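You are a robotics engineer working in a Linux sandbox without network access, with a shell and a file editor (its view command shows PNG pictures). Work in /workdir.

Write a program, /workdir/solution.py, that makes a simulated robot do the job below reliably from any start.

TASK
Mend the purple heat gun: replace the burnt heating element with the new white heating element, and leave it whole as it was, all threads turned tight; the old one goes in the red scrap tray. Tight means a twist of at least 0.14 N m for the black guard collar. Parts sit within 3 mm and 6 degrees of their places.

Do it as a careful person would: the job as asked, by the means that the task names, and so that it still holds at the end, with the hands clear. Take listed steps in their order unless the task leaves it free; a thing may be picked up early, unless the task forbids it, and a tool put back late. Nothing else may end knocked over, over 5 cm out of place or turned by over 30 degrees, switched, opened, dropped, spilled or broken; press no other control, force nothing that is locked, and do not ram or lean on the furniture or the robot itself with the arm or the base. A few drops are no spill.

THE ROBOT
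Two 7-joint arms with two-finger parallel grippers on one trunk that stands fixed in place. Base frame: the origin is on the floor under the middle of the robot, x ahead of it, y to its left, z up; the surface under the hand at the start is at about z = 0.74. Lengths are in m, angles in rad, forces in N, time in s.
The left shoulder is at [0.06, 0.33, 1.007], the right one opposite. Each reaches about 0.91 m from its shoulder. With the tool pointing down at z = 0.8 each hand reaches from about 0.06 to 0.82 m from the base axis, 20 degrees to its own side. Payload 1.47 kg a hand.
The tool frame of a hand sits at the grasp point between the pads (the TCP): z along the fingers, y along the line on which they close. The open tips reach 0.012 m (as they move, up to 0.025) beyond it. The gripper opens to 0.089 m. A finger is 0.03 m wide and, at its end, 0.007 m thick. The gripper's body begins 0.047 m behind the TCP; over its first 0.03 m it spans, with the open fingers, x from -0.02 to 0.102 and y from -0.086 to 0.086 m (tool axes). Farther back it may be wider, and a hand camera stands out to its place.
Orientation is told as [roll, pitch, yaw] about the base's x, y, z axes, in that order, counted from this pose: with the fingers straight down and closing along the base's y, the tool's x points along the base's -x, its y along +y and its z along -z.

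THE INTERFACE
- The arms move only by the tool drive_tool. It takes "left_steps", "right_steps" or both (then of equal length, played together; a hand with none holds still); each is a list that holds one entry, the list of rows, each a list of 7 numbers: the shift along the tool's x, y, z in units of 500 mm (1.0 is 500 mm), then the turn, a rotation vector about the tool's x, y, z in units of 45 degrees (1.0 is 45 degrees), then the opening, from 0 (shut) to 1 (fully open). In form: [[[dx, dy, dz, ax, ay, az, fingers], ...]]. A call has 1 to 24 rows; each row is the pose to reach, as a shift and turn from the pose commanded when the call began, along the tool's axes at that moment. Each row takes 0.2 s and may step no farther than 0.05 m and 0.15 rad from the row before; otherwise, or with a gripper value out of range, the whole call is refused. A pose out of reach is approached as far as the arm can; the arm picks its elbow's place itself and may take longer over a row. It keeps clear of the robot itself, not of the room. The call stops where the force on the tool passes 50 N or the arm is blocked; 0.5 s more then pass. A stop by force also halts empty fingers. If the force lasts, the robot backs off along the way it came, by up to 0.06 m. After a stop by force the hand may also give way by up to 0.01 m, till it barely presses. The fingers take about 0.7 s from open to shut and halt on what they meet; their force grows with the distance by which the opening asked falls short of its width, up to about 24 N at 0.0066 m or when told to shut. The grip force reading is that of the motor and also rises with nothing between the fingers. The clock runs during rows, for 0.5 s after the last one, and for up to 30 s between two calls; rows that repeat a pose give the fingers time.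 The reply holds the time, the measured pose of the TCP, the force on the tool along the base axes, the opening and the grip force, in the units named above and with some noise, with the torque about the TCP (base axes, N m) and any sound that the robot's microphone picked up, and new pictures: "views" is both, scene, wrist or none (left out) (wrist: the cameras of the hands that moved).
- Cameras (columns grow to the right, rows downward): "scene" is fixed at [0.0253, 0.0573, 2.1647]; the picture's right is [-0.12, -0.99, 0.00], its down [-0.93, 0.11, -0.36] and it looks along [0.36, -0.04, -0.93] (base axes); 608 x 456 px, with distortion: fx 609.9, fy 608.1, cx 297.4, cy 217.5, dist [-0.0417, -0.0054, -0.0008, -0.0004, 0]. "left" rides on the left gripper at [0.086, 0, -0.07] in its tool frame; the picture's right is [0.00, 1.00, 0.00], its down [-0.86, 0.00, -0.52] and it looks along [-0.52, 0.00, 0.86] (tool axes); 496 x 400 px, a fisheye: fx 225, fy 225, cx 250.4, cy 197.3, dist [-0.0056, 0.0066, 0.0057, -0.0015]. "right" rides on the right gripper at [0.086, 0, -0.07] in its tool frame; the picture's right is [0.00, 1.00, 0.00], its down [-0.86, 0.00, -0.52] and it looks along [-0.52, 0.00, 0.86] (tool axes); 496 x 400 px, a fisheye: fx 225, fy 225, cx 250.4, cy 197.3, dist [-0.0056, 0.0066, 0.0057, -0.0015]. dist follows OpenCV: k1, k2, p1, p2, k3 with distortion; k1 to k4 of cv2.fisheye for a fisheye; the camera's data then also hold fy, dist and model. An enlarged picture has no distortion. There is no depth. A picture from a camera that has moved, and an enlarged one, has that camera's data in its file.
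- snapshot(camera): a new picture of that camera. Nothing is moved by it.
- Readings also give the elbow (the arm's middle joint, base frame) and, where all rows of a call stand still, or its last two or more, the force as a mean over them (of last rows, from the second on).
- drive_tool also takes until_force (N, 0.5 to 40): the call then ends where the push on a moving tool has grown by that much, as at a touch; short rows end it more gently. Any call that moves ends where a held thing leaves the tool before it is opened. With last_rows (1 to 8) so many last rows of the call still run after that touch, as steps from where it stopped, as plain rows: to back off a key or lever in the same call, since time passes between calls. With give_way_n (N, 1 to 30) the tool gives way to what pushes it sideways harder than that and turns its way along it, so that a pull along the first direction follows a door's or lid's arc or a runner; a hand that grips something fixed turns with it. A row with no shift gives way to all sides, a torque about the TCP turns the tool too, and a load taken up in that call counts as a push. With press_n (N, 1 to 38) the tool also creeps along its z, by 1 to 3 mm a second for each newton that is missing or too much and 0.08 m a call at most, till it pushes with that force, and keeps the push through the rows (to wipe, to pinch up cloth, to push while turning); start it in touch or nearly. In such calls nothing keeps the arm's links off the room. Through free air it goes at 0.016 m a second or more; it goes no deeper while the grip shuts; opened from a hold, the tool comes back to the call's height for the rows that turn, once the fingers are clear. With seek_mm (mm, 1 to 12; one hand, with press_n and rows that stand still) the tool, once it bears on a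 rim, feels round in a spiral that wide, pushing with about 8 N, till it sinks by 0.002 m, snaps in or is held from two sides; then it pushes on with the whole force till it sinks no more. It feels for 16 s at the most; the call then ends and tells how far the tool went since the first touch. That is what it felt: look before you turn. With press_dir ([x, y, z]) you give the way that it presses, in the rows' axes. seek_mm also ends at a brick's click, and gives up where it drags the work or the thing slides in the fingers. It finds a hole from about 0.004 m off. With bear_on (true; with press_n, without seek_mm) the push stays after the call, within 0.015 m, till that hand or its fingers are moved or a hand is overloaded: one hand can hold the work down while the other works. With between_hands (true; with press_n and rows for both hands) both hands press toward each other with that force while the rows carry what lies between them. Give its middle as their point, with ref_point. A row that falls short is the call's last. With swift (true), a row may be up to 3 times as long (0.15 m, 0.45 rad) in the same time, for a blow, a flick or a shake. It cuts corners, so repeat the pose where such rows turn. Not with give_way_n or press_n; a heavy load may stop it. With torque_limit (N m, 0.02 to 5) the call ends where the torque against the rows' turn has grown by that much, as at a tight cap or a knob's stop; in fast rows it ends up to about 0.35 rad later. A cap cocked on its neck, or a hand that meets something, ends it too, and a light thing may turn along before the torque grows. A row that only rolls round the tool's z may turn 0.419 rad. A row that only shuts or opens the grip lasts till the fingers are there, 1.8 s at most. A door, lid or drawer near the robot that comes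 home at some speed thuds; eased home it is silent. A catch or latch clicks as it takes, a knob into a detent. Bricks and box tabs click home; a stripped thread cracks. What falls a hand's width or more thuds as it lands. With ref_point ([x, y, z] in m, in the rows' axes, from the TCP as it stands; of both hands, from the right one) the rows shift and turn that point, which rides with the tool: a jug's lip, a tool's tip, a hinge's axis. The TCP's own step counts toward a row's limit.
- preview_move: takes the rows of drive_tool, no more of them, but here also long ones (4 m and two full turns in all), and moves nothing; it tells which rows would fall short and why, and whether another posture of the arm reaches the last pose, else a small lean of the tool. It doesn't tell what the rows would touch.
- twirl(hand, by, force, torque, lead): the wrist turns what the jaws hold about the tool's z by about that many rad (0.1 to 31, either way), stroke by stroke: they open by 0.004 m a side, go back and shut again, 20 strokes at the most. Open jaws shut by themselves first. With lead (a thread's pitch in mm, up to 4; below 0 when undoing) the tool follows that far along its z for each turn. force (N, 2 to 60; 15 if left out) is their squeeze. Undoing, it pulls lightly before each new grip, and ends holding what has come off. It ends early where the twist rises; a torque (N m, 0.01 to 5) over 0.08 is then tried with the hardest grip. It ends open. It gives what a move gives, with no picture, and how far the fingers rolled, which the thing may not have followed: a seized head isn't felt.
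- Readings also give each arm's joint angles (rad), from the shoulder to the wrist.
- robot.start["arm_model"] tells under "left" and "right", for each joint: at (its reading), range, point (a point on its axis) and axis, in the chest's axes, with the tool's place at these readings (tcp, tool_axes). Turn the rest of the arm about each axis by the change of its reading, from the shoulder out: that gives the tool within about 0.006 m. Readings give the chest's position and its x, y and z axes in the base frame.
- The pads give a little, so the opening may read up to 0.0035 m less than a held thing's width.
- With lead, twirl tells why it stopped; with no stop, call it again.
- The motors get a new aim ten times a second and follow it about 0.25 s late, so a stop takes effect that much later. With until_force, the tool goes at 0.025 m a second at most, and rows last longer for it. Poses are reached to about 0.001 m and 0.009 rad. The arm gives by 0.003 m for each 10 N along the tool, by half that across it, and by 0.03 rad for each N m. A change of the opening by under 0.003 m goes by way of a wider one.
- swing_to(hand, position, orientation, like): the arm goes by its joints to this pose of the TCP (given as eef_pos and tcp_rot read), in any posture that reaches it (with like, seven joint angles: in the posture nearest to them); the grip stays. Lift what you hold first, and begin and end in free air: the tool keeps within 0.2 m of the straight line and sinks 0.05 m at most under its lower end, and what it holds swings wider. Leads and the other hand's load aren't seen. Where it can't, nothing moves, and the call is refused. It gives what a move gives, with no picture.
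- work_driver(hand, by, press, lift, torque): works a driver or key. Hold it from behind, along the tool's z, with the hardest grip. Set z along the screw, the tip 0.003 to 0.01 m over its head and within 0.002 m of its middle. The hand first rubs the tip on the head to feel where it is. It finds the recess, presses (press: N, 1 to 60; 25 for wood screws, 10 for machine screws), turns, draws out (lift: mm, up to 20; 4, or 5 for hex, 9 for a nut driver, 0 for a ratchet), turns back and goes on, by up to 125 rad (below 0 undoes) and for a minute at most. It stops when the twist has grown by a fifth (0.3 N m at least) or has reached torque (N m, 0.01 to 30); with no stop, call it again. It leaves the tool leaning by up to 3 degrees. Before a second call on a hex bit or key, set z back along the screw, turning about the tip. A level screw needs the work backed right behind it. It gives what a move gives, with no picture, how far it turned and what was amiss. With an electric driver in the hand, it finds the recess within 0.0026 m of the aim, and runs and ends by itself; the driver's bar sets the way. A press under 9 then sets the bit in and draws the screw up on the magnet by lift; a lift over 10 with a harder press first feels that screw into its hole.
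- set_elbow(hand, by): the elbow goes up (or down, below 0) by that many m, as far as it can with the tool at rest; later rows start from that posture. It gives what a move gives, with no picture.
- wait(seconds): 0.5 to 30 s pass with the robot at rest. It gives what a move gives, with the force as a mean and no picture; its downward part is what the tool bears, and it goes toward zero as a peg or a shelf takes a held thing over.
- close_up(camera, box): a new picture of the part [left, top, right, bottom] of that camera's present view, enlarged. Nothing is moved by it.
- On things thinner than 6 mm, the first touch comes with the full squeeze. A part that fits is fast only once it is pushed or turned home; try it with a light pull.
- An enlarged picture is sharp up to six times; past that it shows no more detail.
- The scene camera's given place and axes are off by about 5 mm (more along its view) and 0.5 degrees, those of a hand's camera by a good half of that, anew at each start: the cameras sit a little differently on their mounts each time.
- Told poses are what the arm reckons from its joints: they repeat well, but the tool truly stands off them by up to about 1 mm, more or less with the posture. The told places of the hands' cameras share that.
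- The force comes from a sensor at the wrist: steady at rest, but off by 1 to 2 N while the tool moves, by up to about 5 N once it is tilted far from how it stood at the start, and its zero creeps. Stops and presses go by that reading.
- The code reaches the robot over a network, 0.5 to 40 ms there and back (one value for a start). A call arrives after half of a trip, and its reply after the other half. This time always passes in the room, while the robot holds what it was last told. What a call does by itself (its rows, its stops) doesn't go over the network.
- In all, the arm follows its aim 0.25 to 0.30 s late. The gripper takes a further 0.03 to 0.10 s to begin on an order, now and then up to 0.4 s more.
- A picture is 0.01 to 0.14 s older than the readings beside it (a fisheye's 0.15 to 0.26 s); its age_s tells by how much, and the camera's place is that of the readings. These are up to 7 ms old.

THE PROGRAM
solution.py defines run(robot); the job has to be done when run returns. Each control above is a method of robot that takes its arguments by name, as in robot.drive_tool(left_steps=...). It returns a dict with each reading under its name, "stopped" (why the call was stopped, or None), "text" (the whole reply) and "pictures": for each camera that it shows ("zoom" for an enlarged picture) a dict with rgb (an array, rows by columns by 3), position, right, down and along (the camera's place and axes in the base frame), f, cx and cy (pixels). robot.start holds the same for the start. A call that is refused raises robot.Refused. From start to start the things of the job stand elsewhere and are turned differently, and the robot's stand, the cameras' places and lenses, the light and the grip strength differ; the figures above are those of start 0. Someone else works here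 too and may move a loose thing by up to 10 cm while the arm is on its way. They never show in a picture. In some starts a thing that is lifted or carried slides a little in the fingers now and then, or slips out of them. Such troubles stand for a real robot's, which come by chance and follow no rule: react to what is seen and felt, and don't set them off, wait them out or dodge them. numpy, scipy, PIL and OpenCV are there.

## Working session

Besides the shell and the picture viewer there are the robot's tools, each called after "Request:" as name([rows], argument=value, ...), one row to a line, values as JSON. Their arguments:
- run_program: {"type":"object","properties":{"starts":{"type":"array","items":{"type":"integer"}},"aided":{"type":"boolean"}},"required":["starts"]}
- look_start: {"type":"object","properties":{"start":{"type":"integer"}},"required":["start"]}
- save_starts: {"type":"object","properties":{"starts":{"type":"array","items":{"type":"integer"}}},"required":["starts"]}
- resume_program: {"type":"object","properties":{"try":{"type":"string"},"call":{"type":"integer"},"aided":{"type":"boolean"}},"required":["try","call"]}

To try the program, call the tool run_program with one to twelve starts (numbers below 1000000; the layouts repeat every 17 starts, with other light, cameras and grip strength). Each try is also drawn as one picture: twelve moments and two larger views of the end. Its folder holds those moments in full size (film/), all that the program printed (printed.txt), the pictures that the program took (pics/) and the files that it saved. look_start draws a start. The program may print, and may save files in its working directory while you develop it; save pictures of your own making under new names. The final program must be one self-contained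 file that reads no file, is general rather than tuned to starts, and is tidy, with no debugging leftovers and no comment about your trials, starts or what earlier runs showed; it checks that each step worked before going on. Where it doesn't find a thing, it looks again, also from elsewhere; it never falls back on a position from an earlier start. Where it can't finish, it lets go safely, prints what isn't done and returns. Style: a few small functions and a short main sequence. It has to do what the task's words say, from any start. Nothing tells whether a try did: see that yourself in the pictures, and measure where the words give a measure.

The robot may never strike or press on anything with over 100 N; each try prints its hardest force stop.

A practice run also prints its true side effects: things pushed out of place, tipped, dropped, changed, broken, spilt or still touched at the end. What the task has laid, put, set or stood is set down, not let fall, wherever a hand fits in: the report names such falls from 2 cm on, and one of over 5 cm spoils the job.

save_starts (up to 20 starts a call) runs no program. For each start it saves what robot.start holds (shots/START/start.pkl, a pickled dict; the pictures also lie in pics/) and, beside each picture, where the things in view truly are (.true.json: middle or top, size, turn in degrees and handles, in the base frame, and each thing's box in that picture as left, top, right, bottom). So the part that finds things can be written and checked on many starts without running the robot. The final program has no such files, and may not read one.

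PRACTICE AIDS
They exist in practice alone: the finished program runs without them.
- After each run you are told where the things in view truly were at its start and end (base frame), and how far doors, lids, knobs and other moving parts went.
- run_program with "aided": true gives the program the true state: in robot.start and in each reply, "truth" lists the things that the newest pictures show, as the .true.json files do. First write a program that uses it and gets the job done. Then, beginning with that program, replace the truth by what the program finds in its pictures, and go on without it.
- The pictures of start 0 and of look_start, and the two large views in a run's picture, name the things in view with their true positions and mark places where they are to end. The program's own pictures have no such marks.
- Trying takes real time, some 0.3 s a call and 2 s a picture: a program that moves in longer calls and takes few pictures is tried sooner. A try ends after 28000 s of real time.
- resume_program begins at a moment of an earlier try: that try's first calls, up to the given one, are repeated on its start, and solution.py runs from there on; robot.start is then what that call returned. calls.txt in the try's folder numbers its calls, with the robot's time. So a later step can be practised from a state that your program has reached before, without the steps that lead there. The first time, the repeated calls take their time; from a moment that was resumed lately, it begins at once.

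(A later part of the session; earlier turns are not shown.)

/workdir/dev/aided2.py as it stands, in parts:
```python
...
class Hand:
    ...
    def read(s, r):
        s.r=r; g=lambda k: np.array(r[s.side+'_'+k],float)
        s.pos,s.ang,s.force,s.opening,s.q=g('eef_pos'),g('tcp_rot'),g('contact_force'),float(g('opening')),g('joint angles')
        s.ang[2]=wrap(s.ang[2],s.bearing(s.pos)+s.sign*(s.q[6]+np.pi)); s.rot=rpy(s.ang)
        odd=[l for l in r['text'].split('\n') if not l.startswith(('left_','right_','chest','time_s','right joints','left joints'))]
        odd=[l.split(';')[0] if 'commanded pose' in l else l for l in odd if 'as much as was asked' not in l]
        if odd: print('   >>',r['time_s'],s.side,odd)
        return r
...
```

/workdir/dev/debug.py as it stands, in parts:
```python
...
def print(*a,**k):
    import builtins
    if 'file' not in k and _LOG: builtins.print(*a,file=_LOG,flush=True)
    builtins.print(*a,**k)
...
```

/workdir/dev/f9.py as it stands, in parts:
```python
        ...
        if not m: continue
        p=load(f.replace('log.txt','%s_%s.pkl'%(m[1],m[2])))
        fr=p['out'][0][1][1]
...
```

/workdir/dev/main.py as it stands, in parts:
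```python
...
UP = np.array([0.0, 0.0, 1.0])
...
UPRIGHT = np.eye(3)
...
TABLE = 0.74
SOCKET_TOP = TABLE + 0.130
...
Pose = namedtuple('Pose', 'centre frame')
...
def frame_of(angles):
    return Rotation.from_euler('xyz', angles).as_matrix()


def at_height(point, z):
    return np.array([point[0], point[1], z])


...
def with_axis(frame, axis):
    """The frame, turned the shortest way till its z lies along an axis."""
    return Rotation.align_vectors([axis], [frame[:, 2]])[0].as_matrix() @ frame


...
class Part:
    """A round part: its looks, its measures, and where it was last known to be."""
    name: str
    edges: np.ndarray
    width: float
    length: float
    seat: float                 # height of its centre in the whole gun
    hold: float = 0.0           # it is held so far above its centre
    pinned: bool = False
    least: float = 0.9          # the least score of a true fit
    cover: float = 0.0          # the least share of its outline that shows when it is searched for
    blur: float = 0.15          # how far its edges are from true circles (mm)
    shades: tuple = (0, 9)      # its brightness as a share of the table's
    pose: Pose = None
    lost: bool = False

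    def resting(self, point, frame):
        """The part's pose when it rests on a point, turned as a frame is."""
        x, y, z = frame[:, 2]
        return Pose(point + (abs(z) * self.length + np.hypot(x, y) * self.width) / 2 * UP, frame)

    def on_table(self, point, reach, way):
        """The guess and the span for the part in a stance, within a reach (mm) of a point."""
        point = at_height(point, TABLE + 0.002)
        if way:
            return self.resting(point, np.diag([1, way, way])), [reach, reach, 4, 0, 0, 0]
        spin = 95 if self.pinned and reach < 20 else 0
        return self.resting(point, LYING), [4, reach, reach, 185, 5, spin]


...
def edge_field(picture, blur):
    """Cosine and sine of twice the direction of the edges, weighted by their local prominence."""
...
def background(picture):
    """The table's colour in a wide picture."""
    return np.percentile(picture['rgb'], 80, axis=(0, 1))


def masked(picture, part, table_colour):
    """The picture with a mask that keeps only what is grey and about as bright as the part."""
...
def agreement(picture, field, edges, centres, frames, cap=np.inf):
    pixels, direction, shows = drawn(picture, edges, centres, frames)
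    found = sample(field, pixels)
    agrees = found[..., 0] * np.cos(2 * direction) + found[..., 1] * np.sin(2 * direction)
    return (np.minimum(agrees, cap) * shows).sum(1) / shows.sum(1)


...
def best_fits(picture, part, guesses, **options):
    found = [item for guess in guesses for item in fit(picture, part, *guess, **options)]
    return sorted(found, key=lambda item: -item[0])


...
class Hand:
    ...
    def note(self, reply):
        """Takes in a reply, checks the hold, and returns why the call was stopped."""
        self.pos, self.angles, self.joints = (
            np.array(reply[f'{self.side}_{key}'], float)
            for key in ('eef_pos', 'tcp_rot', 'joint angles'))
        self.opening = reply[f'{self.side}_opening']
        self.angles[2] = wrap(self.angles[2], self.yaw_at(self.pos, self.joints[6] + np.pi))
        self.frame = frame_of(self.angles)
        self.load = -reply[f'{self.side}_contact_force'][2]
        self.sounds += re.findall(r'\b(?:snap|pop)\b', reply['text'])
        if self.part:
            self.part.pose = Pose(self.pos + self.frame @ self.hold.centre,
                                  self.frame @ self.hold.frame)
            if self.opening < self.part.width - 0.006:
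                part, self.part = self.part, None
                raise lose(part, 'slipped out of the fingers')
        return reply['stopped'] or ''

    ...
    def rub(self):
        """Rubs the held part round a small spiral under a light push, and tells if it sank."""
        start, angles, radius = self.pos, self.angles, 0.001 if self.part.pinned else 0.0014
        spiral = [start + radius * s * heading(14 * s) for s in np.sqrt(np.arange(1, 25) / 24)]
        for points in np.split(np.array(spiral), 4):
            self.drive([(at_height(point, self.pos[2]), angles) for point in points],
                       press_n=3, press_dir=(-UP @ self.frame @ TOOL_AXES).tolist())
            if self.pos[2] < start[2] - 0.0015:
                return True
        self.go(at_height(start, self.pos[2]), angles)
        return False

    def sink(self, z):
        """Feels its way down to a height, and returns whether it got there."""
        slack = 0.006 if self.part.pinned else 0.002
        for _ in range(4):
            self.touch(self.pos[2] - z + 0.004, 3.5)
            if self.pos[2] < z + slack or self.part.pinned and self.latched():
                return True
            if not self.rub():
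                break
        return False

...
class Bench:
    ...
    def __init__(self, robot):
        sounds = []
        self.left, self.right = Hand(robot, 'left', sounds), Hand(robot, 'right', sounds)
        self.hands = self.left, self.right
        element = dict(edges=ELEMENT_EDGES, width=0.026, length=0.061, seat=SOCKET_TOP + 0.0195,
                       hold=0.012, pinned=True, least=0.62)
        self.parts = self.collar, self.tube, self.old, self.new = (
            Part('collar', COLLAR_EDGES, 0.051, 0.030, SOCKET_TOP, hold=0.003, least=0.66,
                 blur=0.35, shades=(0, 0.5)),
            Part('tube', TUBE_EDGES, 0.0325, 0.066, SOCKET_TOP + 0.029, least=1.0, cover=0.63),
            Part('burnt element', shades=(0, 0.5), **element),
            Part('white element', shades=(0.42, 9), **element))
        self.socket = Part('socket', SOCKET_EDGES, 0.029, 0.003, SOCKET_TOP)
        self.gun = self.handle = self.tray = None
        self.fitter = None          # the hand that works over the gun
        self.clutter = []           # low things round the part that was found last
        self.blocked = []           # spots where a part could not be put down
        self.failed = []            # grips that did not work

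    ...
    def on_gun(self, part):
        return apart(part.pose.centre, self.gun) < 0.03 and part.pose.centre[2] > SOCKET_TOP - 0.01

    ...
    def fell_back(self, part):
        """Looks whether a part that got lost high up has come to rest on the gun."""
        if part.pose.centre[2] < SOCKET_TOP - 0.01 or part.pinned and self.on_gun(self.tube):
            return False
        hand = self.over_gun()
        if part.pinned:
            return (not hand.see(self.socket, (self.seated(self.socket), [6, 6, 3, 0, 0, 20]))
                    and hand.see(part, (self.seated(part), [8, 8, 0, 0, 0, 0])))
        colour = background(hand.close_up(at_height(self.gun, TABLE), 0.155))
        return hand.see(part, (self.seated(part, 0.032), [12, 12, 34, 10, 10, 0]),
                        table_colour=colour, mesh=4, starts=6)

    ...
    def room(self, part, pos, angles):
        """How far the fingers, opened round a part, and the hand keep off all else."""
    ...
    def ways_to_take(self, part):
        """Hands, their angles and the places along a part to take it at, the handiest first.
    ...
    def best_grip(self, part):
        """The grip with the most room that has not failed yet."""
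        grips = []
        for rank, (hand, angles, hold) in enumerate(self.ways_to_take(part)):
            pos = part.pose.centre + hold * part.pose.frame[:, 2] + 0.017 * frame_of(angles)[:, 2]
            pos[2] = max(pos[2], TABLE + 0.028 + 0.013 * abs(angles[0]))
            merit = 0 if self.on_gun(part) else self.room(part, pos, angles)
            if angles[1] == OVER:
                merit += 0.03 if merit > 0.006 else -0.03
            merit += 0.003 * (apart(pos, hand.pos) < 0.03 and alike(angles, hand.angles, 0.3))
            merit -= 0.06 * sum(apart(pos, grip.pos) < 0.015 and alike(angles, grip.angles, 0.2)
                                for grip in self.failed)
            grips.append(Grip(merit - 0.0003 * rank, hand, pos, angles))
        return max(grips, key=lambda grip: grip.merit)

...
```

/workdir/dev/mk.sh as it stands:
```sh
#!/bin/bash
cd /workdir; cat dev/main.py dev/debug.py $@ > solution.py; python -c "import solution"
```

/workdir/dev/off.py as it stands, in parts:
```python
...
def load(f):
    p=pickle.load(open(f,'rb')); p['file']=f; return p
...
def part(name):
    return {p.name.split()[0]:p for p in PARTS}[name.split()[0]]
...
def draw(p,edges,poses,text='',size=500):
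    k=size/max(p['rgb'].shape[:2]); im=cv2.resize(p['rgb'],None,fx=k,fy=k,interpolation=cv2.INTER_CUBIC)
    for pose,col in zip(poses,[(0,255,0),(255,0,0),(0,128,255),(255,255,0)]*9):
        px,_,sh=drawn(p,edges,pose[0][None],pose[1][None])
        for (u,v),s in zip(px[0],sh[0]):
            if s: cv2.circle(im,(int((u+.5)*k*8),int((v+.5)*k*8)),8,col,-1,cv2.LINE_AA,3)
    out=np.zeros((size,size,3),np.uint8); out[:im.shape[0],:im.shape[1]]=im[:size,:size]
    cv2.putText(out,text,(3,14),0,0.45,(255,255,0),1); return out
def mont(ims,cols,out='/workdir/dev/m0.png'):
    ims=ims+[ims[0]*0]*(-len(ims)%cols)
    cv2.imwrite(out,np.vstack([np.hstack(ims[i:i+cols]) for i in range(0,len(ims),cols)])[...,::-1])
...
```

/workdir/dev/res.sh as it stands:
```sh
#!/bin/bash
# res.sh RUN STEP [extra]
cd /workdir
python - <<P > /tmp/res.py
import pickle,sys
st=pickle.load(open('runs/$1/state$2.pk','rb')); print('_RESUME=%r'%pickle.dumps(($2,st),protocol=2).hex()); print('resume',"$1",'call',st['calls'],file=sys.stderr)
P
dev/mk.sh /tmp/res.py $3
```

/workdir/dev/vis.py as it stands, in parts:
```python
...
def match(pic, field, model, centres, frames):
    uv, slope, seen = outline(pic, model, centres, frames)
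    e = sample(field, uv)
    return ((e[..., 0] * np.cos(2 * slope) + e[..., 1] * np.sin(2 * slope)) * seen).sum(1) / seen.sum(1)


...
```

View /workdir/dev/m0.png

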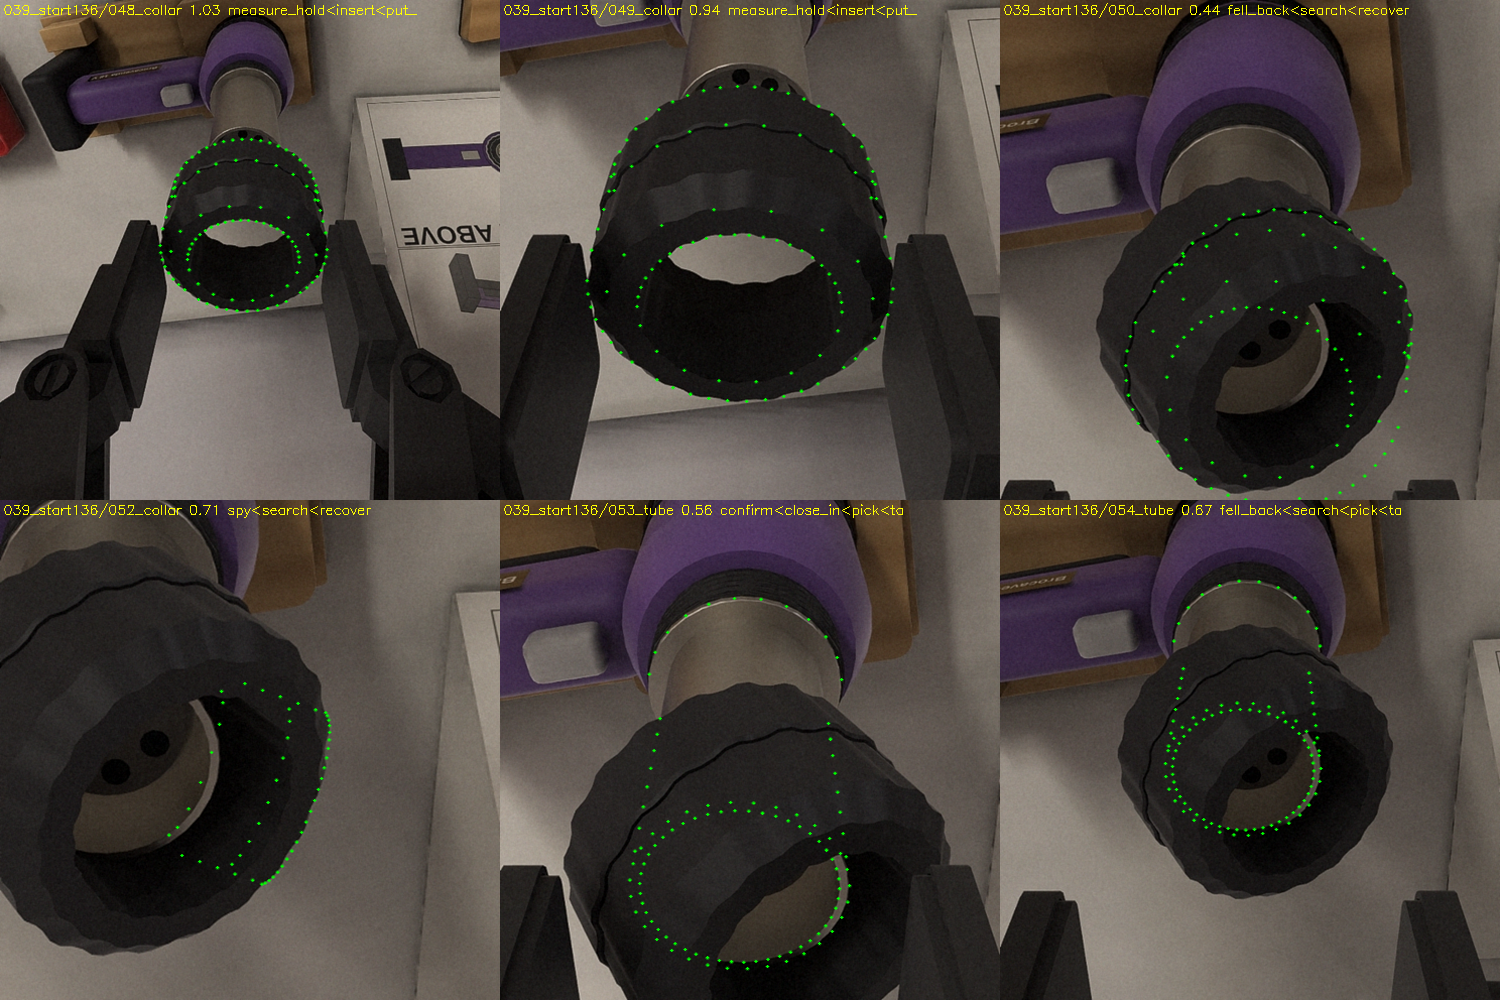

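```bash
cd /workdir; grep -h "fell_back" runs/03[0-9]*/log.txt | grep -v travel | wc -l; cat > dev/h1.py <<'E'
from off import *
import re
ims=[]
for log in sorted(glob.glob('/workdir/runs/0[23]*/log.txt')):
    for l in open(log):
        m=re.match(r'(\d+) t\d+ . (collar|tube) .*fell_back',l)
        if not m: continue
        f=log[:-7]+'%s_%s.pkl'%m.groups()
        try: p=load(f)
        except Exception as e: continue
        if 'mask' not in p: continue
        pt=part(m.group(2)); g=Pose(*p['guesses'][0][0])
        t=time.time(); o=best_fits(p,pt,[(g,[12,12,34,30,30,0])],mesh=4,starts=6)
        s,pose=o[0]
        fld=edge_field(p,0.7); cov=agreement(p,fld,pt.edges,pose.centre[None],pose.frame[None],cap=1)[0]
        print(f[14:],'old %.2f new %.2f cover %.2f'%(p['out'][0][0],s,cov),((pose.centre-g.centre)*1000).round(1),'tilt %.0f'%np.degrees(np.arccos(pose.frame[2,2])),'%.1fs'%(time.time()-t),flush=True)
        ims.append(draw(p,pt.edges,[pose],'%s %.2f'%(f[14:-4],s),300))
mont(ims,6)
E
cd dev; python h1.py
```

```text
32
032_start76/023_tube.pkl old 0.28 new 0.39 cover 0.26 [-11.   11.3 -11.9] tilt 34 1.1s
033_start87/039_tube.pkl old 0.32 new 0.45 cover 0.36 [ -1.7   7.4 -29.1] tilt 22 1.1s
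033_start87/112_tube.pkl old 0.47 new 0.48 cover 0.37 [ 7.4  6.6 -0.6] tilt 19 1.1s
033_start87/185_tube.pkl old 0.30 new 0.44 cover 0.33 [9.5 6.2 0.3] tilt 20 1.0s
034_start94/023_tube.pkl old 0.42 new 0.34 cover 0.21 [-10.2  -2.9 -32.2] tilt 17 1.0s
034_start98/041_tube.pkl old 0.29 new 0.29 cover 0.19 [ -9.1   3.1 -31. ] tilt 17 1.1s
035_start102/049_tube.pkl old 0.48 new 0.54 cover 0.33 [-11.9   6.2 -27.7] tilt 30 1.0s
035_start102/070_tube.pkl old 0.49 new 0.48 cover 0.35 [ -7.6 -11.4 -32.6] tilt 28 1.0s
035_start104/023_tube.pkl old 1.63 new 1.63 cover 0.91 [ -1.2   0.8 -32.2] tilt 1 1.0s
035_start108/020_collar.pkl old 0.98 new 0.98 cover 0.67 [ -2.5  -1.3 -27.4] tilt 3 1.1s
035_start108/022_collar.pkl old 1.03 new 1.03 cover 0.74 [ -1.1   0.4 -26.3] tilt 2 1.1s
035_start113/030_tube.pkl old 0.27 new 0.44 cover 0.27 [ -3.9  11.7 -31.6] tilt 27 1.1s
037_start119/020_tube.pkl old 0.41 new 0.49 cover 0.30 [ -7.4 -11.7 -31.3] tilt 28 1.1s
037_start119/046_tube.pkl old 0.36 new 0.39 cover 0.29 [-10.2   4.6 -31. ] tilt 15 1.2s
037_start119/058_tube.pkl old 0.35 new 0.42 cover 0.28 [-11.4 -11.8 -33.7] tilt 27 1.0s
039_start136/050_collar.pkl old 0.44 new 0.93 cover 0.69 [ 1.8  4.3 28. ] tilt 28 1.1s
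039_start136/054_tube.pkl old 0.67 new 0.52 cover 0.35 [  4.1  -0.4 -18.8] tilt 25 1.0s
039_start136/127_tube.pkl old 0.67 new 0.50 cover 0.31 [  3.4   0.  -17.3] tilt 25 1.0s
039_start136/200_tube.pkl old 0.68 new 0.51 cover 0.33 [  4.2   0.2 -18.7] tilt 25 1.1s
039_start136/273_tube.pkl old 0.66 new 0.53 cover 0.34 [  3.3  -0.1 -17.8] tilt 26 1.0s
```

View /workdir/dev/m0.png

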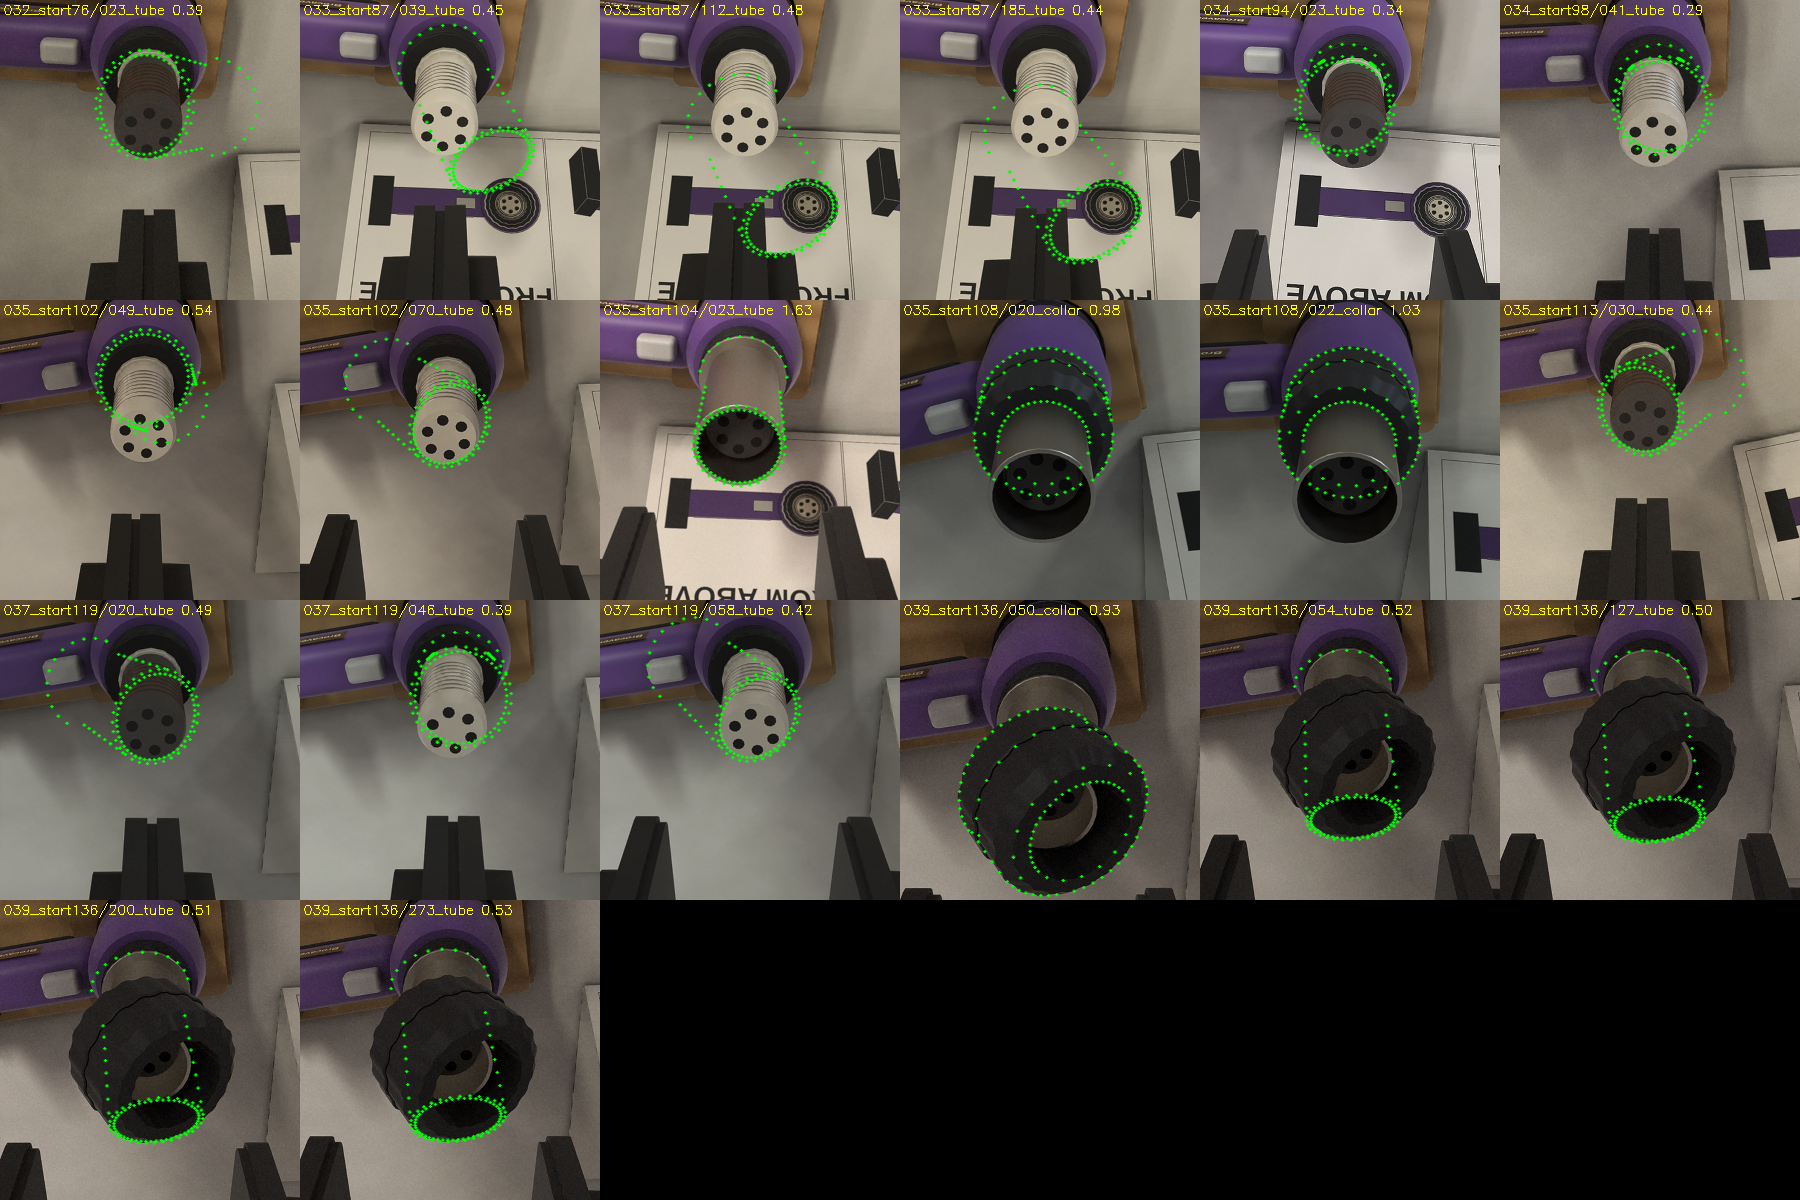

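```bash
cd /workdir; python - <<'E'
s=open('dev/main.py').read()
def rep(a,b):
    global s
    assert s.count(a)==1,(a,s.count(a)); s=s.replace(a,b)
rep("[12, 12, 34, 10, 10, 0]),","[12, 12, 36, 38, 38, 0]),")
rep('''        """Looks whether a part that got lost high up has come to rest on the gun."""''','''        """Looks whether a part that got lost high up has come to rest on the gun, if askew."""'''.replace(', if askew',', even askew'))
rep('''        part = self.part
        sunk = Pose(part.pose.centre - 0.014 * UP, with_axis(self.frame, part.pose.frame[:, 2]))
''','''        part, between_pads = self.part, self.hold.frame[:, 2] * [1, 0, 1]
        sunk = Pose(part.pose.centre - 0.014 * UP, with_axis(self.frame, self.frame @ between_pads))
''')
rep('''    pinned: bool = False
''','''    pinned: bool = False
    rub: float = 0.0            # how widely it may be rubbed round to find its way in
''')
rep("start, angles, radius = self.pos, self.angles, 0.001 if self.part.pinned else 0.0014","start, angles, radius = self.pos, self.angles, self.part.rub")
rep("            if not self.rub():\n","            if not (self.part.rub and self.rub()):\n")
rep("hold=0.012, pinned=True, least=0.62)","hold=0.012, pinned=True, rub=0.001, least=0.62)")
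rep("""SOCKET_TOP, hold=0.003, least=0.66,
                 blur=0.35, shades=(0, 0.5)),""","""SOCKET_TOP, hold=0.003, rub=0.0014,
                 least=0.66, blur=0.35, shades=(0, 0.5)),""")
open('dev/main.py','w').write(s)
E
awk 'length>100' dev/main.py
cat > dev/h2.py <<'E'
from off import *
import re
ims=[]; pt=part('collar')
for log in sorted(glob.glob('/workdir/runs/03[79]*/log.txt')):
    for l in open(log):
        m=re.match(r'(\d+) t\d+ . (tube) .*sight<put_on<refit_collar',l)
        if not m: continue
        f=log[:-7]+'%s_%s.pkl'%m.groups(); p=load(f)
        c=p['out'][0][1][0]
        g=Pose(at_height(c,SOCKET_TOP+0.032),UPRIGHT)
        q=masked(p,pt,background(p))
        s,pose=best_fits(q,pt,[(g,[12,12,36,38,38,0])],mesh=4,starts=6)[0]
        print(f[14:],'%.2f'%s,((pose.centre-g.centre)*1000).round(1),'tilt %.0f'%np.degrees(np.arccos(pose.frame[2,2])),flush=True)
        ims.append(draw(p,pt.edges,[pose],'%s %.2f'%(f[14:-4],s),200))
p=load('/workdir/runs/039_start136/050_collar.pkl'); g=Pose(*p['guesses'][0][0])
print(best_fits(p,pt,[(g,[12,12,36,38,38,0])],mesh=4,starts=6)[0])
mont(ims,8)
E
cd dev; python h2.py
```

```text
037_start114/061_tube.pkl 0.46 [11.9 10.9 32.3] tilt 36
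037_start115/044_tube.pkl 0.42 [10.   0.6 -3. ] tilt 8
037_start116/039_tube.pkl 0.48 [  8.1   2.5 -35.6] tilt 18
037_start117/045_tube.pkl 0.41 [  7.8  -0.1 -35.5] tilt 19
037_start118/053_tube.pkl 0.44 [10.9 -1.1 -0.1] tilt 1
037_start119/072_tube.pkl 0.43 [ 9.3 -1.3 -3.5] tilt 8
037_start121/042_tube.pkl 0.37 [12.   9.5 36. ] tilt 36
037_start122/043_tube.pkl 0.42 [  7.2   1.1 -33.8] tilt 20
037_start123/048_tube.pkl 0.40 [11.1 11.7 29.8] tilt 35
037_start124/053_tube.pkl 0.40 [10.6 -1.  -3.2] tilt 8
037_start125/045_tube.pkl 0.41 [  7.5   0.7 -33.5] tilt 20
039_start126/051_tube.pkl 0.44 [  7.2  -0.9 -35.8] tilt 20
039_start127/042_tube.pkl 0.41 [  8.    1.  -35.6] tilt 19
039_start128/060_tube.pkl 0.50 [11.9  9.4 35.9] tilt 35
039_start129/039_tube.pkl 0.40 [  7.9   1.3 -34.7] tilt 19
039_start130/052_tube.pkl 0.40 [  7.3  -1.8 -34.8] tilt 19
039_start131/043_tube.pkl 0.37 [12.  10.5 32.9] tilt 34
039_start132/044_tube.pkl 0.40 [  7.7  -0.1 -35.9] tilt 19
039_start133/039_tube.pkl 0.45 [  8.1   1.4 -35.2] tilt 19
039_start134/045_tube.pkl 0.37 [  8.2   0.6 -34.4] tilt 19
039_start134/049_tube.pkl 0.41 [  7.9   0.2 -34.7] tilt 19
039_start135/040_tube.pkl 0.42 [  7.4  -1.2 -35.6] tilt 19
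039_start136/046_tube.pkl 0.37 [  6.5  -1.8 -33.5] tilt 20
039_start141/051_tube.pkl 0.40 [  7.7  -0.6 -35.8] tilt 20
(np.float64(0.9268946892037565), Pose(centre=array([ 0.598, -0.077,  0.93 ]), frame=array([[ 0.991, -0.   ,  0.132],
       [-0.061,  0.887,  0.458],
       [-0.117, -0.462,  0.879]])))
```

```bash
cd /workdir; dev/res.sh 039_start136 7; awk '/== step 7/{p=1} p' runs/039_start134/log.txt | head -40 | cut -c1-200
```

```text
== step 7 screw the collar on tight call 262 t 581.8
   travel l [0.546 0.021 0.977] [0.   0.   0.03] 2s [ 0.3  0.4  0.4  1.6 -0.1  1.2 -2.5] over_gun<sight<put_on<refit_collar
045 t584 l tube 1.54 [0.545, 0.0206, 0.8995] d[-0.5 -0.2  0.5] [-0.  0.  0.]  | 1s sight<put_on<refit_collar
   travel l [0.375 0.24  0.827] [0.   0.   0.32] 13s [ 0.1 -0.2  0.2  2.7  0.1  0.6 -2.6] close_in<pick<fetch<put_on<refit_collar
046 t599 l collar 1.20 [0.3748, 0.2397, 0.7558] d[-0.2 -0.1 -1.2] [-0.  0.  0.]  | 1s confirm<close_in<pick<fetch<put_on<refit_collar
   grasp l collar [0.3748, 0.2397, 0.7758] [0.   0.   0.32] open 0.0511 load -0.3 room 0.0200 clutter 231
   >> 607.4 left ['stopped in row 6 (left hand): the held thing left the tool'] drive<rise<travel<over_gun<put_on<refit_collar
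TROUBLE ('the collar slipped out of the fingers',) lose<drive<rise<travel<over_gun<put_on<refit_collar call 274
   travel l [0.545 0.021 1.012] [0.   0.   0.03] 2s [ 0.1 -0.2  0.2  2.7  0.1  0.5 -2.6] over_gun<put_on<refit_collar
Trouble: the collar slipped out of the fingers
   travel l [0.374 0.24  1.025] [0.   0.   0.32] 1s [ 0.1 -0.5  0.1  2.4  0.1  1.3 -2.6] search<recover
047 t614 l collar 1.21 [0.3736, 0.2399, 0.7563] d[-0.7 -0.1 -0.7] [-0.  0.  0.]  | 5s spy<search<recover
048 t614 l collar 1.03 [0.3739, 0.2402, 0.7547] d[ 0.4  0.3 -2.3] [-0.  0.  0.]  | 4s spy<search<recover
== step 7 screw the collar on tight call 280 t 613.8
   travel l [0.545 0.021 0.977] [0.   0.   0.03] 14s [ 0.3  0.4  0.3  1.6 -0.1  1.2 -2.5] over_gun<sight<put_on<refit_collar
049 t627 l tube 1.49 [0.5454, 0.0202, 0.8991] d[ 0.4 -0.4  0.1] [-0.  0.  0.]  | 1s sight<put_on<refit_collar
   travel l [0.374 0.24  0.825] [0.   0.   0.32] 13s [ 0.1 -0.2  0.1  2.7  0.1  0.6 -2.6] close_in<pick<fetch<put_on<refit_collar
050 t642 l collar 1.19 [0.3736, 0.2401, 0.7558] d[-0.3 -0.  -1.2] [-0.  0.  0.]  | 1s confirm<close_in<pick<fetch<put_on<refit_collar
   grasp l collar [0.3736, 0.2401, 0.7758] [-0.   -0.    0.32] open 0.0511 load -0.6 room 0.0200 clutter 0
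   travel l [0.545 0.02  1.012] [0.   0.   0.03] 6s [ 0.3  0.4  0.3  1.5 -0.1  1.3 -2.5] over_gun<put_on<refit_collar
051 t656 l collar 1.03 [0.5474, 0.0205, 0.9914] d[ 0.4 -0.1 13.8] [-0.5  0.2  0. ]  | 1s measure_hold<insert<put_on<refit_collar
052 t656 l collar 0.93 [0.5472, 0.0203, 0.9917] d[-0.2 -0.2  0.3] [ 0.3  0.1 -0. ]  | 1s measure_hold<insert<put_on<refit_collar
   aim [0.5445, 0.0206, 0.8956] [-0.001 -0.006  0.033]
   touch True l [0.5447, 0.0199, 0.897] open 0.0511 sink<insert<put_on<refit_collar
   >> 734.9 left ['fingers rolled: 12.113', 'strokes: 6', 'stopped: the twist at the wrist rose to the torque asked for'] twirl<refit_collar
   travel l [0.545 0.02  0.977] [0.   0.   0.03] 8s [ 0.1  0.4  0.5  1.6 -0.2  1.2 -2.4] over_gun<sight<refit_collar
053 t744 l tube 1.49 [0.5456, 0.0202, 0.899] d[ 0.2 -0.1 -0. ] [-0.  0.  0.]  | 0s sight<refit_collar
054 t744 l collar 0.74 [0.5451, 0.0197, 0.8706] d[-0.5 -0.4  0.6] [-0.  0.  0.]  | 0s refit_collarresume 039_start136 call 241
```

Request:
resume_program(try="039_start136", call=241, aided=false)

```text
start 136: the program ran to its end; ended at 962 s after 215 calls; force stops 0; side effects: none; picture: runs/040_start136/film.png
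truly, at the start (base frame, m): steel nozzle tube middle [0.595, -0.08, 0.899], turned -90.0 degrees; white heating element middle [0.503, -0.054, 0.753], turned -177.0 degrees; black guard collar middle [0.595, -0.08, 0.87], turned -90.0 degrees; red scrap tray top [0.585, -0.375, 0.744], turned -90.0 degrees; red scrap tray middle [0.585, -0.375, 0.757], turned -90.0 degrees; purple heat gun middle [0.595, -0.137, 0.81], turned -90.0 degrees; spares block middle [0.585, 0.13, 0.749], turned -90.0 degrees
truly, at the end (base frame, m): steel nozzle tube middle [0.596, -0.082, 0.899], turned -45.0 degrees; white heating element middle [0.596, -0.081, 0.89], turned 90.0 degrees; black guard collar middle [0.596, -0.081, 0.87], turned -76.0 degrees; burnt heating element middle [0.59, -0.37, 0.757], turned -180.0 degrees; red scrap tray top [0.586, -0.375, 0.744], turned -90.0 degrees; red scrap tray middle [0.586, -0.375, 0.757], turned -90.0 degrees
TROUBLE ('the collar slipped out of the fingers',) lose<drive<settle<insert<put_on<refit_collar call 264
Trouble: the collar slipped out of the fingers
TROUBLE ('the collar is not between the fingers',) lose<take_up<grasp<close_in<pick<take_off<refit_coll call 275
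Trouble: the collar is not between the fingers
TROUBLE ('the collar is not between the fingers',) lose<take_up<grasp<close_in<pick<take_off<refit_coll call 290
Trouble: the collar is not between the fingers
```

```bash
cd /workdir; cat runs/040_start136/log.txt | head -50 | cut -c1-200; python dev/off.py 4 400 $(ls runs/040_start136/0{05,06,07,08,09,10,11,12}*.pkl)
```

```text
== step 7 screw the collar on tight call 245 t 549.3
   travel r [ 0.597 -0.081  0.977] [ 0.    0.   -0.17] 2s [ 0.1  0.4  0.5  1.5 -0.2  1.3 -2.4] over_gun<sight<put_on<refit_collar
001 t552 r tube 1.42 [0.5967, -0.0809, 0.899] d[-0.1  0.4 -0. ] [-0.  0.  0.]  | 0s sight<put_on<refit_collar
   travel r [0.426 0.12  0.826] [0.   0.   0.29] 13s [ 0.4  0.6  0.6  1.7 -0.4  0.9 -2.3] close_in<pick<fetch<put_on<refit_collar
002 t566 r collar 1.12 [0.426, 0.1207, 0.7559] d[ 0.   0.1 -1.1] [-0.  0.  0.]  | 1s confirm<close_in<pick<fetch<put_on<refit_collar
   grasp r collar [0.426, 0.1207, 0.7759] [-0.   -0.    0.28] open 0.0508 load -0.2 room 0.0200 clutter 0
   travel r [ 0.597 -0.081  1.012] [ 0.    0.   -0.17] 6s [ 0.1  0.5  0.5  1.4 -0.2  1.4 -2.4] over_gun<put_on<refit_collar
003 t580 r collar 1.02 [0.5974, -0.0815, 0.9771] d[0.3 0.2 0.9] [ 0.4  0.3 -0. ]  | 2s measure_hold<insert<put_on<refit_collar
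004 t580 r collar 0.90 [0.5973, -0.0809, 0.9774] d[-0.1  0.6  0.2] [-0.4 -0.   0. ]  | 1s measure_hold<insert<put_on<refit_collar
   aim [0.5963, -0.0816, 0.9095] [ 0.001 -0.009 -0.169]
   >> 583.4 right ['heard: pop', 'stopped in row 4 (right hand): the held thing left the tool'] drive<settle<insert<put_on<refit_collar
TROUBLE ('the collar slipped out of the fingers',) lose<drive<settle<insert<put_on<refit_collar call 264
Trouble: the collar slipped out of the fingers
   travel r [ 0.597 -0.081  1.012] [ 0.    0.   -0.17] 0s [ 0.1  0.4  0.5  1.4 -0.2  1.4 -2.4] over_gun<fell_back<search<recover
005 t588 r collar 0.96 [0.5955, -0.0845, 0.9304] d[-1.1 -3.6 28.4] [26.8 -6.3  0. ]  | 1s fell_back<search<recover
== step 7 screw the collar on tight call 269 t 588.1
   travel r [ 0.595 -0.086  1.   ] [ 0.    0.   -0.17] 1s [ 0.1  0.4  0.5  1.4 -0.2  1.3 -2.4] close_in<pick<take_off<refit_collar
006 t592 r collar 0.96 [0.5956, -0.0845, 0.9306] d[0.  0.  0.2] [-0.1  0.2 -0. ]  | 1s confirm<close_in<pick<take_off<refit_collar
TROUBLE ('the collar is not between the fingers',) lose<take_up<grasp<close_in<pick<take_off<refit_coll call 275
   grasp r collar [0.5953, -0.0859, 0.9503] [-0.   -0.   -0.17] open 0.0575 load -0.5 room -0.0043 clutter 0
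Trouble: the collar is not between the fingers
   travel r [ 0.597 -0.081  1.012] [ 0.    0.   -0.17] 1s [ 0.1  0.4  0.5  1.4 -0.2  1.4 -2.4] over_gun<fell_back<search<recover
007 t603 r collar 0.94 [0.5954, -0.0852, 0.9303] d[-1.2 -4.3 28.3] [27.4 -6.6 -0. ]  | 1s fell_back<search<recover
== step 7 screw the collar on tight call 281 t 602.6
   travel r [ 0.595 -0.087  1.   ] [ 0.    0.   -0.77] 3s [ 0.1  0.4  0.4  1.4 -0.2  1.3 -1.8] close_in<pick<take_off<refit_collar
008 t608 r collar 1.01 [0.5956, -0.0852, 0.9301] d[ 0.2  0.  -0.2] [ 0.3 -0.6 -0. ]  | 0s confirm<close_in<pick<take_off<refit_collar
TROUBLE ('the collar is not between the fingers',) lose<take_up<grasp<close_in<pick<take_off<refit_coll call 290
   grasp r collar [0.5952, -0.0865, 0.9497] [ 0.    0.   -0.77] open 0.0567 load -2.1 room -0.0042 clutter 0
Trouble: the collar is not between the fingers
   travel r [ 0.597 -0.081  1.012] [ 0.    0.   -0.17] 2s [ 0.1  0.5  0.5  1.4 -0.2  1.4 -2.4] over_gun<fell_back<search<recover
009 t622 r collar 0.94 [0.5962, -0.0845, 0.9309] d[-0.4 -3.6 28.9] [25.6 -4.9 -0. ]  | 1s fell_back<search<recover
== step 7 screw the collar on tight call 296 t 622.0
   travel r [ 0.596 -0.086  1.001] [ 0.    0.   -1.37] 4s [ 0.2  0.4  0.3  1.4 -0.1  1.3 -1.3] close_in<pick<take_off<refit_collar
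010 t628 r collar 0.91 [0.5961, -0.0842, 0.9306] d[-0.1  0.2 -0.4] [-0.5 -0.9 -0. ]  | 0s confirm<close_in<pick<take_off<refit_collar
   grasp r collar [0.5958, -0.0855, 0.9503] [ 0.    0.   -1.37] open 0.0548 load -0.2 room -0.0010 clutter 0
   travel r [0.42  0.12  0.842] [ 0.   -0.41 -0.2 ] 13s [ 0.6  0.5  0.5  1.9 -0.8  0.9 -1.4] set_down<put_aside<take_off<refit_collar
011 t649 r collar 1.06 [0.4276, 0.119, 0.8241] d[ 0.6 -1.2 14.4] [ 8.7  0.2 79.3]  | 1s measure_hold<set_down<put_aside<take_off<refit_colla
012 t649 r collar 0.86 [0.4266, 0.1194, 0.824] d[-1.   0.5 -0.1] [4.8 0.2 0. ]  | 1s measure_hold<set_down<put_aside<take_off<refit_colla
   touch True r [0.4192, 0.1208, 0.7764] open 0.054 set_down<put_aside<take_off<refit_collar
   travel r [ 0.597 -0.081  0.966] [ 0.    0.   -1.37] 9s [ 0.2  0.4  0.3  1.5 -0.1  1.2 -1.3] close_in<pick<take_off<refit_tube<refit_collar
013 t672 r tube 1.65 [0.5971, -0.0808, 0.8995] d[0.5 0.1 0.6] [ 0.8 -0.2  0. ]  | 0s confirm<close_in<pick<take_off<refit_tube<refit_coll
   grasp r tube [0.5971, -0.0808, 0.9165] [-0.    0.   -1.37] open 0.0324 load -0.3 room -0.0218 clutter 0
   travel r [0.496 0.    0.855] [ 0.   -0.01 -0.2 ] 13s [ 0.2  0.4  0.5  1.9 -0.3  0.9 -2.1] set_down<put_aside<take_off<refit_tube<refit_collar
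014 t694 r tube 1.44 [0.4987, 0.0003, 0.8387] d[ 1.5 -0.2 13.8] [ 0.3 -0.5 78.5]  | 1s measure_hold<set_down<put_aside<take_off<refit_tube<
015 t694 r tube 1.52 [0.4987, 0.0003, 0.8384] d[-0.   0.  -0.2] [-0.  0.  0.]  | 1s measure_hold<set_down<put_aside<take_off<refit_tube<
   touch True r [0.4944, 0.0008, 0.79] open 0.0324 set_down<put_aside<take_off<refit_tube<refit_collar
   travel l [ 0.597 -0.021  0.868] [ 0.   -0.9  -1.57] 16s [0.2 0.6 0.1 1.8 1.2 0.8 1.1] gun_held<pick<fetch<plug_in<refit_tube<refit_collar
   travel r [ 0.587 -0.081  0.965] [ 0.   -0.61  0.  ] 6s [ 0.1  0.1  0.4  2.1 -0.7  0.5 -2.1] close_in<pick<fetch<plug_in<refit_tube<refit_collar
016 t742 r white  1.07 [0.5964, -0.0815, 0.8901] d[-0.2 -0.6  0.6] [-0.1  0.   0. ]  | 1s confirm<close_in<pick<fetch<plug_in<refit_tube<refit
   >> 747.8 right ['heard: snap'] drive<fingers<grasp<close_in<pick<fetch<plug_in<refi
```

View /workdir/dev/m0.png

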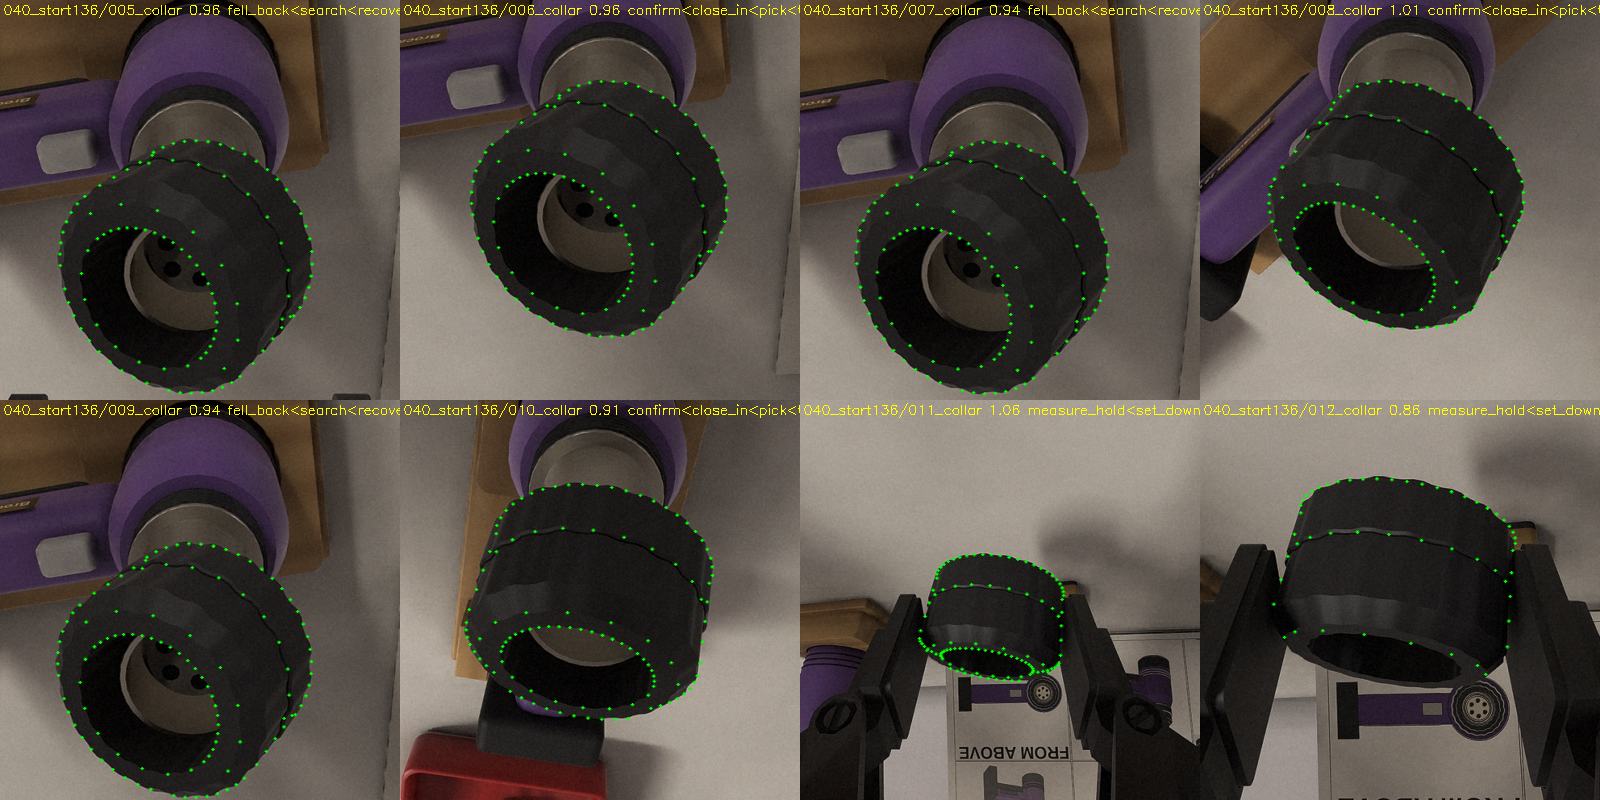

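```bash
cd /workdir; python - <<'E'
s=open('dev/main.py').read()
def rep(a,b):
    global s
    assert s.count(a)==1,(a,s.count(a)); s=s.replace(a,b)
rep('''        """The grip with the most room that has not failed yet."""
        grips = []
        for rank, (hand, angles, hold) in enumerate(self.ways_to_take(part)):
            pos = part.pose.centre + hold * part.pose.frame[:, 2] + 0.017 * frame_of(angles)[:, 2]
            pos[2] = max(pos[2], TABLE + 0.028 + 0.013 * abs(angles[0]))
            merit = 0 if self.on_gun(part) else self.room(part, pos, angles)
''','''        """The grip with the most room, or on the gun the squarest, that has not failed yet."""
        grips, axis = [], part.pose.frame[:, 2]
        for rank, (hand, angles, hold) in enumerate(self.ways_to_take(part)):
            _, across, back = frame_of(angles).T
            pos = part.pose.centre + hold * axis + 0.017 * back
            pos[2] = max(pos[2], TABLE + 0.028 + 0.013 * abs(angles[0]))
            merit = -abs(across @ axis) / 20 if self.on_gun(part) else self.room(part, pos, angles)
''')
open('dev/main.py','w').write(s)
E
awk 'length>100' dev/main.py; dev/res.sh 039_start136 7
```

```text
resume 039_start136 call 241
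```

Request:
resume_program(try="039_start136", call=241, aided=false)

```text
start 136: the program ran to its end; ended at 670 s after 44 calls; force stops 0; side effects: none; picture: runs/041_start136/film.png
truly, at the start (base frame, m): steel nozzle tube middle [0.595, -0.08, 0.899], turned -90.0 degrees; white heating element middle [0.503, -0.054, 0.753], turned -177.0 degrees; black guard collar middle [0.595, -0.08, 0.87], turned -90.0 degrees; red scrap tray top [0.585, -0.375, 0.744], turned -90.0 degrees; red scrap tray middle [0.585, -0.375, 0.757], turned -90.0 degrees; purple heat gun middle [0.595, -0.137, 0.81], turned -90.0 degrees; spares block middle [0.585, 0.13, 0.749], turned -90.0 degrees
truly, at the end (base frame, m): steel nozzle tube middle [0.596, -0.08, 0.899], turned -101.0 degrees; white heating element middle [0.596, -0.081, 0.89], turned 90.0 degrees; black guard collar middle [0.596, -0.081, 0.87], turned -118.0 degrees; burnt heating element middle [0.59, -0.37, 0.757], turned -180.0 degrees; red scrap tray top [0.586, -0.375, 0.744], turned -90.0 degrees; red scrap tray middle [0.586, -0.375, 0.757], turned -90.0 degrees
```

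```bash
cd /workdir; cp dev/main.py dev/main_v15.py; head -30 dev/g1.py
```

```text
from off import *
import off, pickle, json, glob
class H:
    def __init__(s,side): s.side=side; s.sign=1 if side=='left' else -1; s.shoulder=np.array([0.06,0.33*s.sign,1.007]); s.pos=np.zeros(3); s.angles=np.zeros(3); s.part=None
    yaw_at=M.Hand.yaw_at; resting_pose=M.Hand.resting_pose
    def set_down(s,spot,by_eye=True):
        pos,a=s.resting_pose(spot); s.part.pose=s.part.resting(spot,frame_of(a)@s.hold.frame); print('      set',s.part.name,s.side,spot.round(3),np.round(a,2)); s.part=None
def bench(gun):
    b=off._B(); b.left,b.right=H('left'),H('right'); b.hands=b.left,b.right
    b.gun=np.array(gun); b.handle=np.array([0,-1.,0]); b.tray=b.gun+[-0.01,-0.295,0]; b.fitter=b.nearest(b.gun)
    for p in (b.collar,b.tube,b.old): p.pose=b.seated(p)
    return b
def take(b,p):
    g=b.best_grip(p); h=g.hand; F=frame_of(g.angles); h.part=p; h.hold=Pose((p.pose.centre-g.pos)@F,F.T@p.pose.frame)
    print('      take',p.name,h.side,g.pos.round(3),np.round(g.angles,2),'room %.4f'%b.room(p,g.pos,g.angles),'hold %.3f'%((g.pos-p.pose.centre)@p.pose.frame[:,2])); return h
for n in range(17):
    T={}
    for f in glob.glob(f'/workdir/shots/{n}/pics/*.true.json'):
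        d=json.load(open(f)); L=d if isinstance(d,list) else d.get('things',d)
        for t in L: T.setdefault(t['name'],t)
    b=bench(T['steel nozzle tube']['centre'])
    if 'white heating element' not in T: print(n,'no white'); continue
    w=T['white heating element']; yaw=np.radians(w['yaw']-90)
    b.new.pose=Pose(np.array(w['centre']),frame_of([0,np.pi/2,yaw]))
    c=b.gun+[-0.01,0.21,0]; t=np.arange(-0.034,0.035,0.002)
    b.clutter=[(c[0]+x,c[1]+y,0.001,0.758) for x in t for y in t]
    print(n,b.gun,w['centre'],w['yaw'])
    t0=time.time()
    if b.best_grip(b.new).angles[1]!=OVER: b.put_aside(take(b,b.new))
    h=b.fitter; h.part=b.collar; h.hold=Pose(np.array([0,0,-0.021]),np.eye(3)); b.put_aside(h)
```

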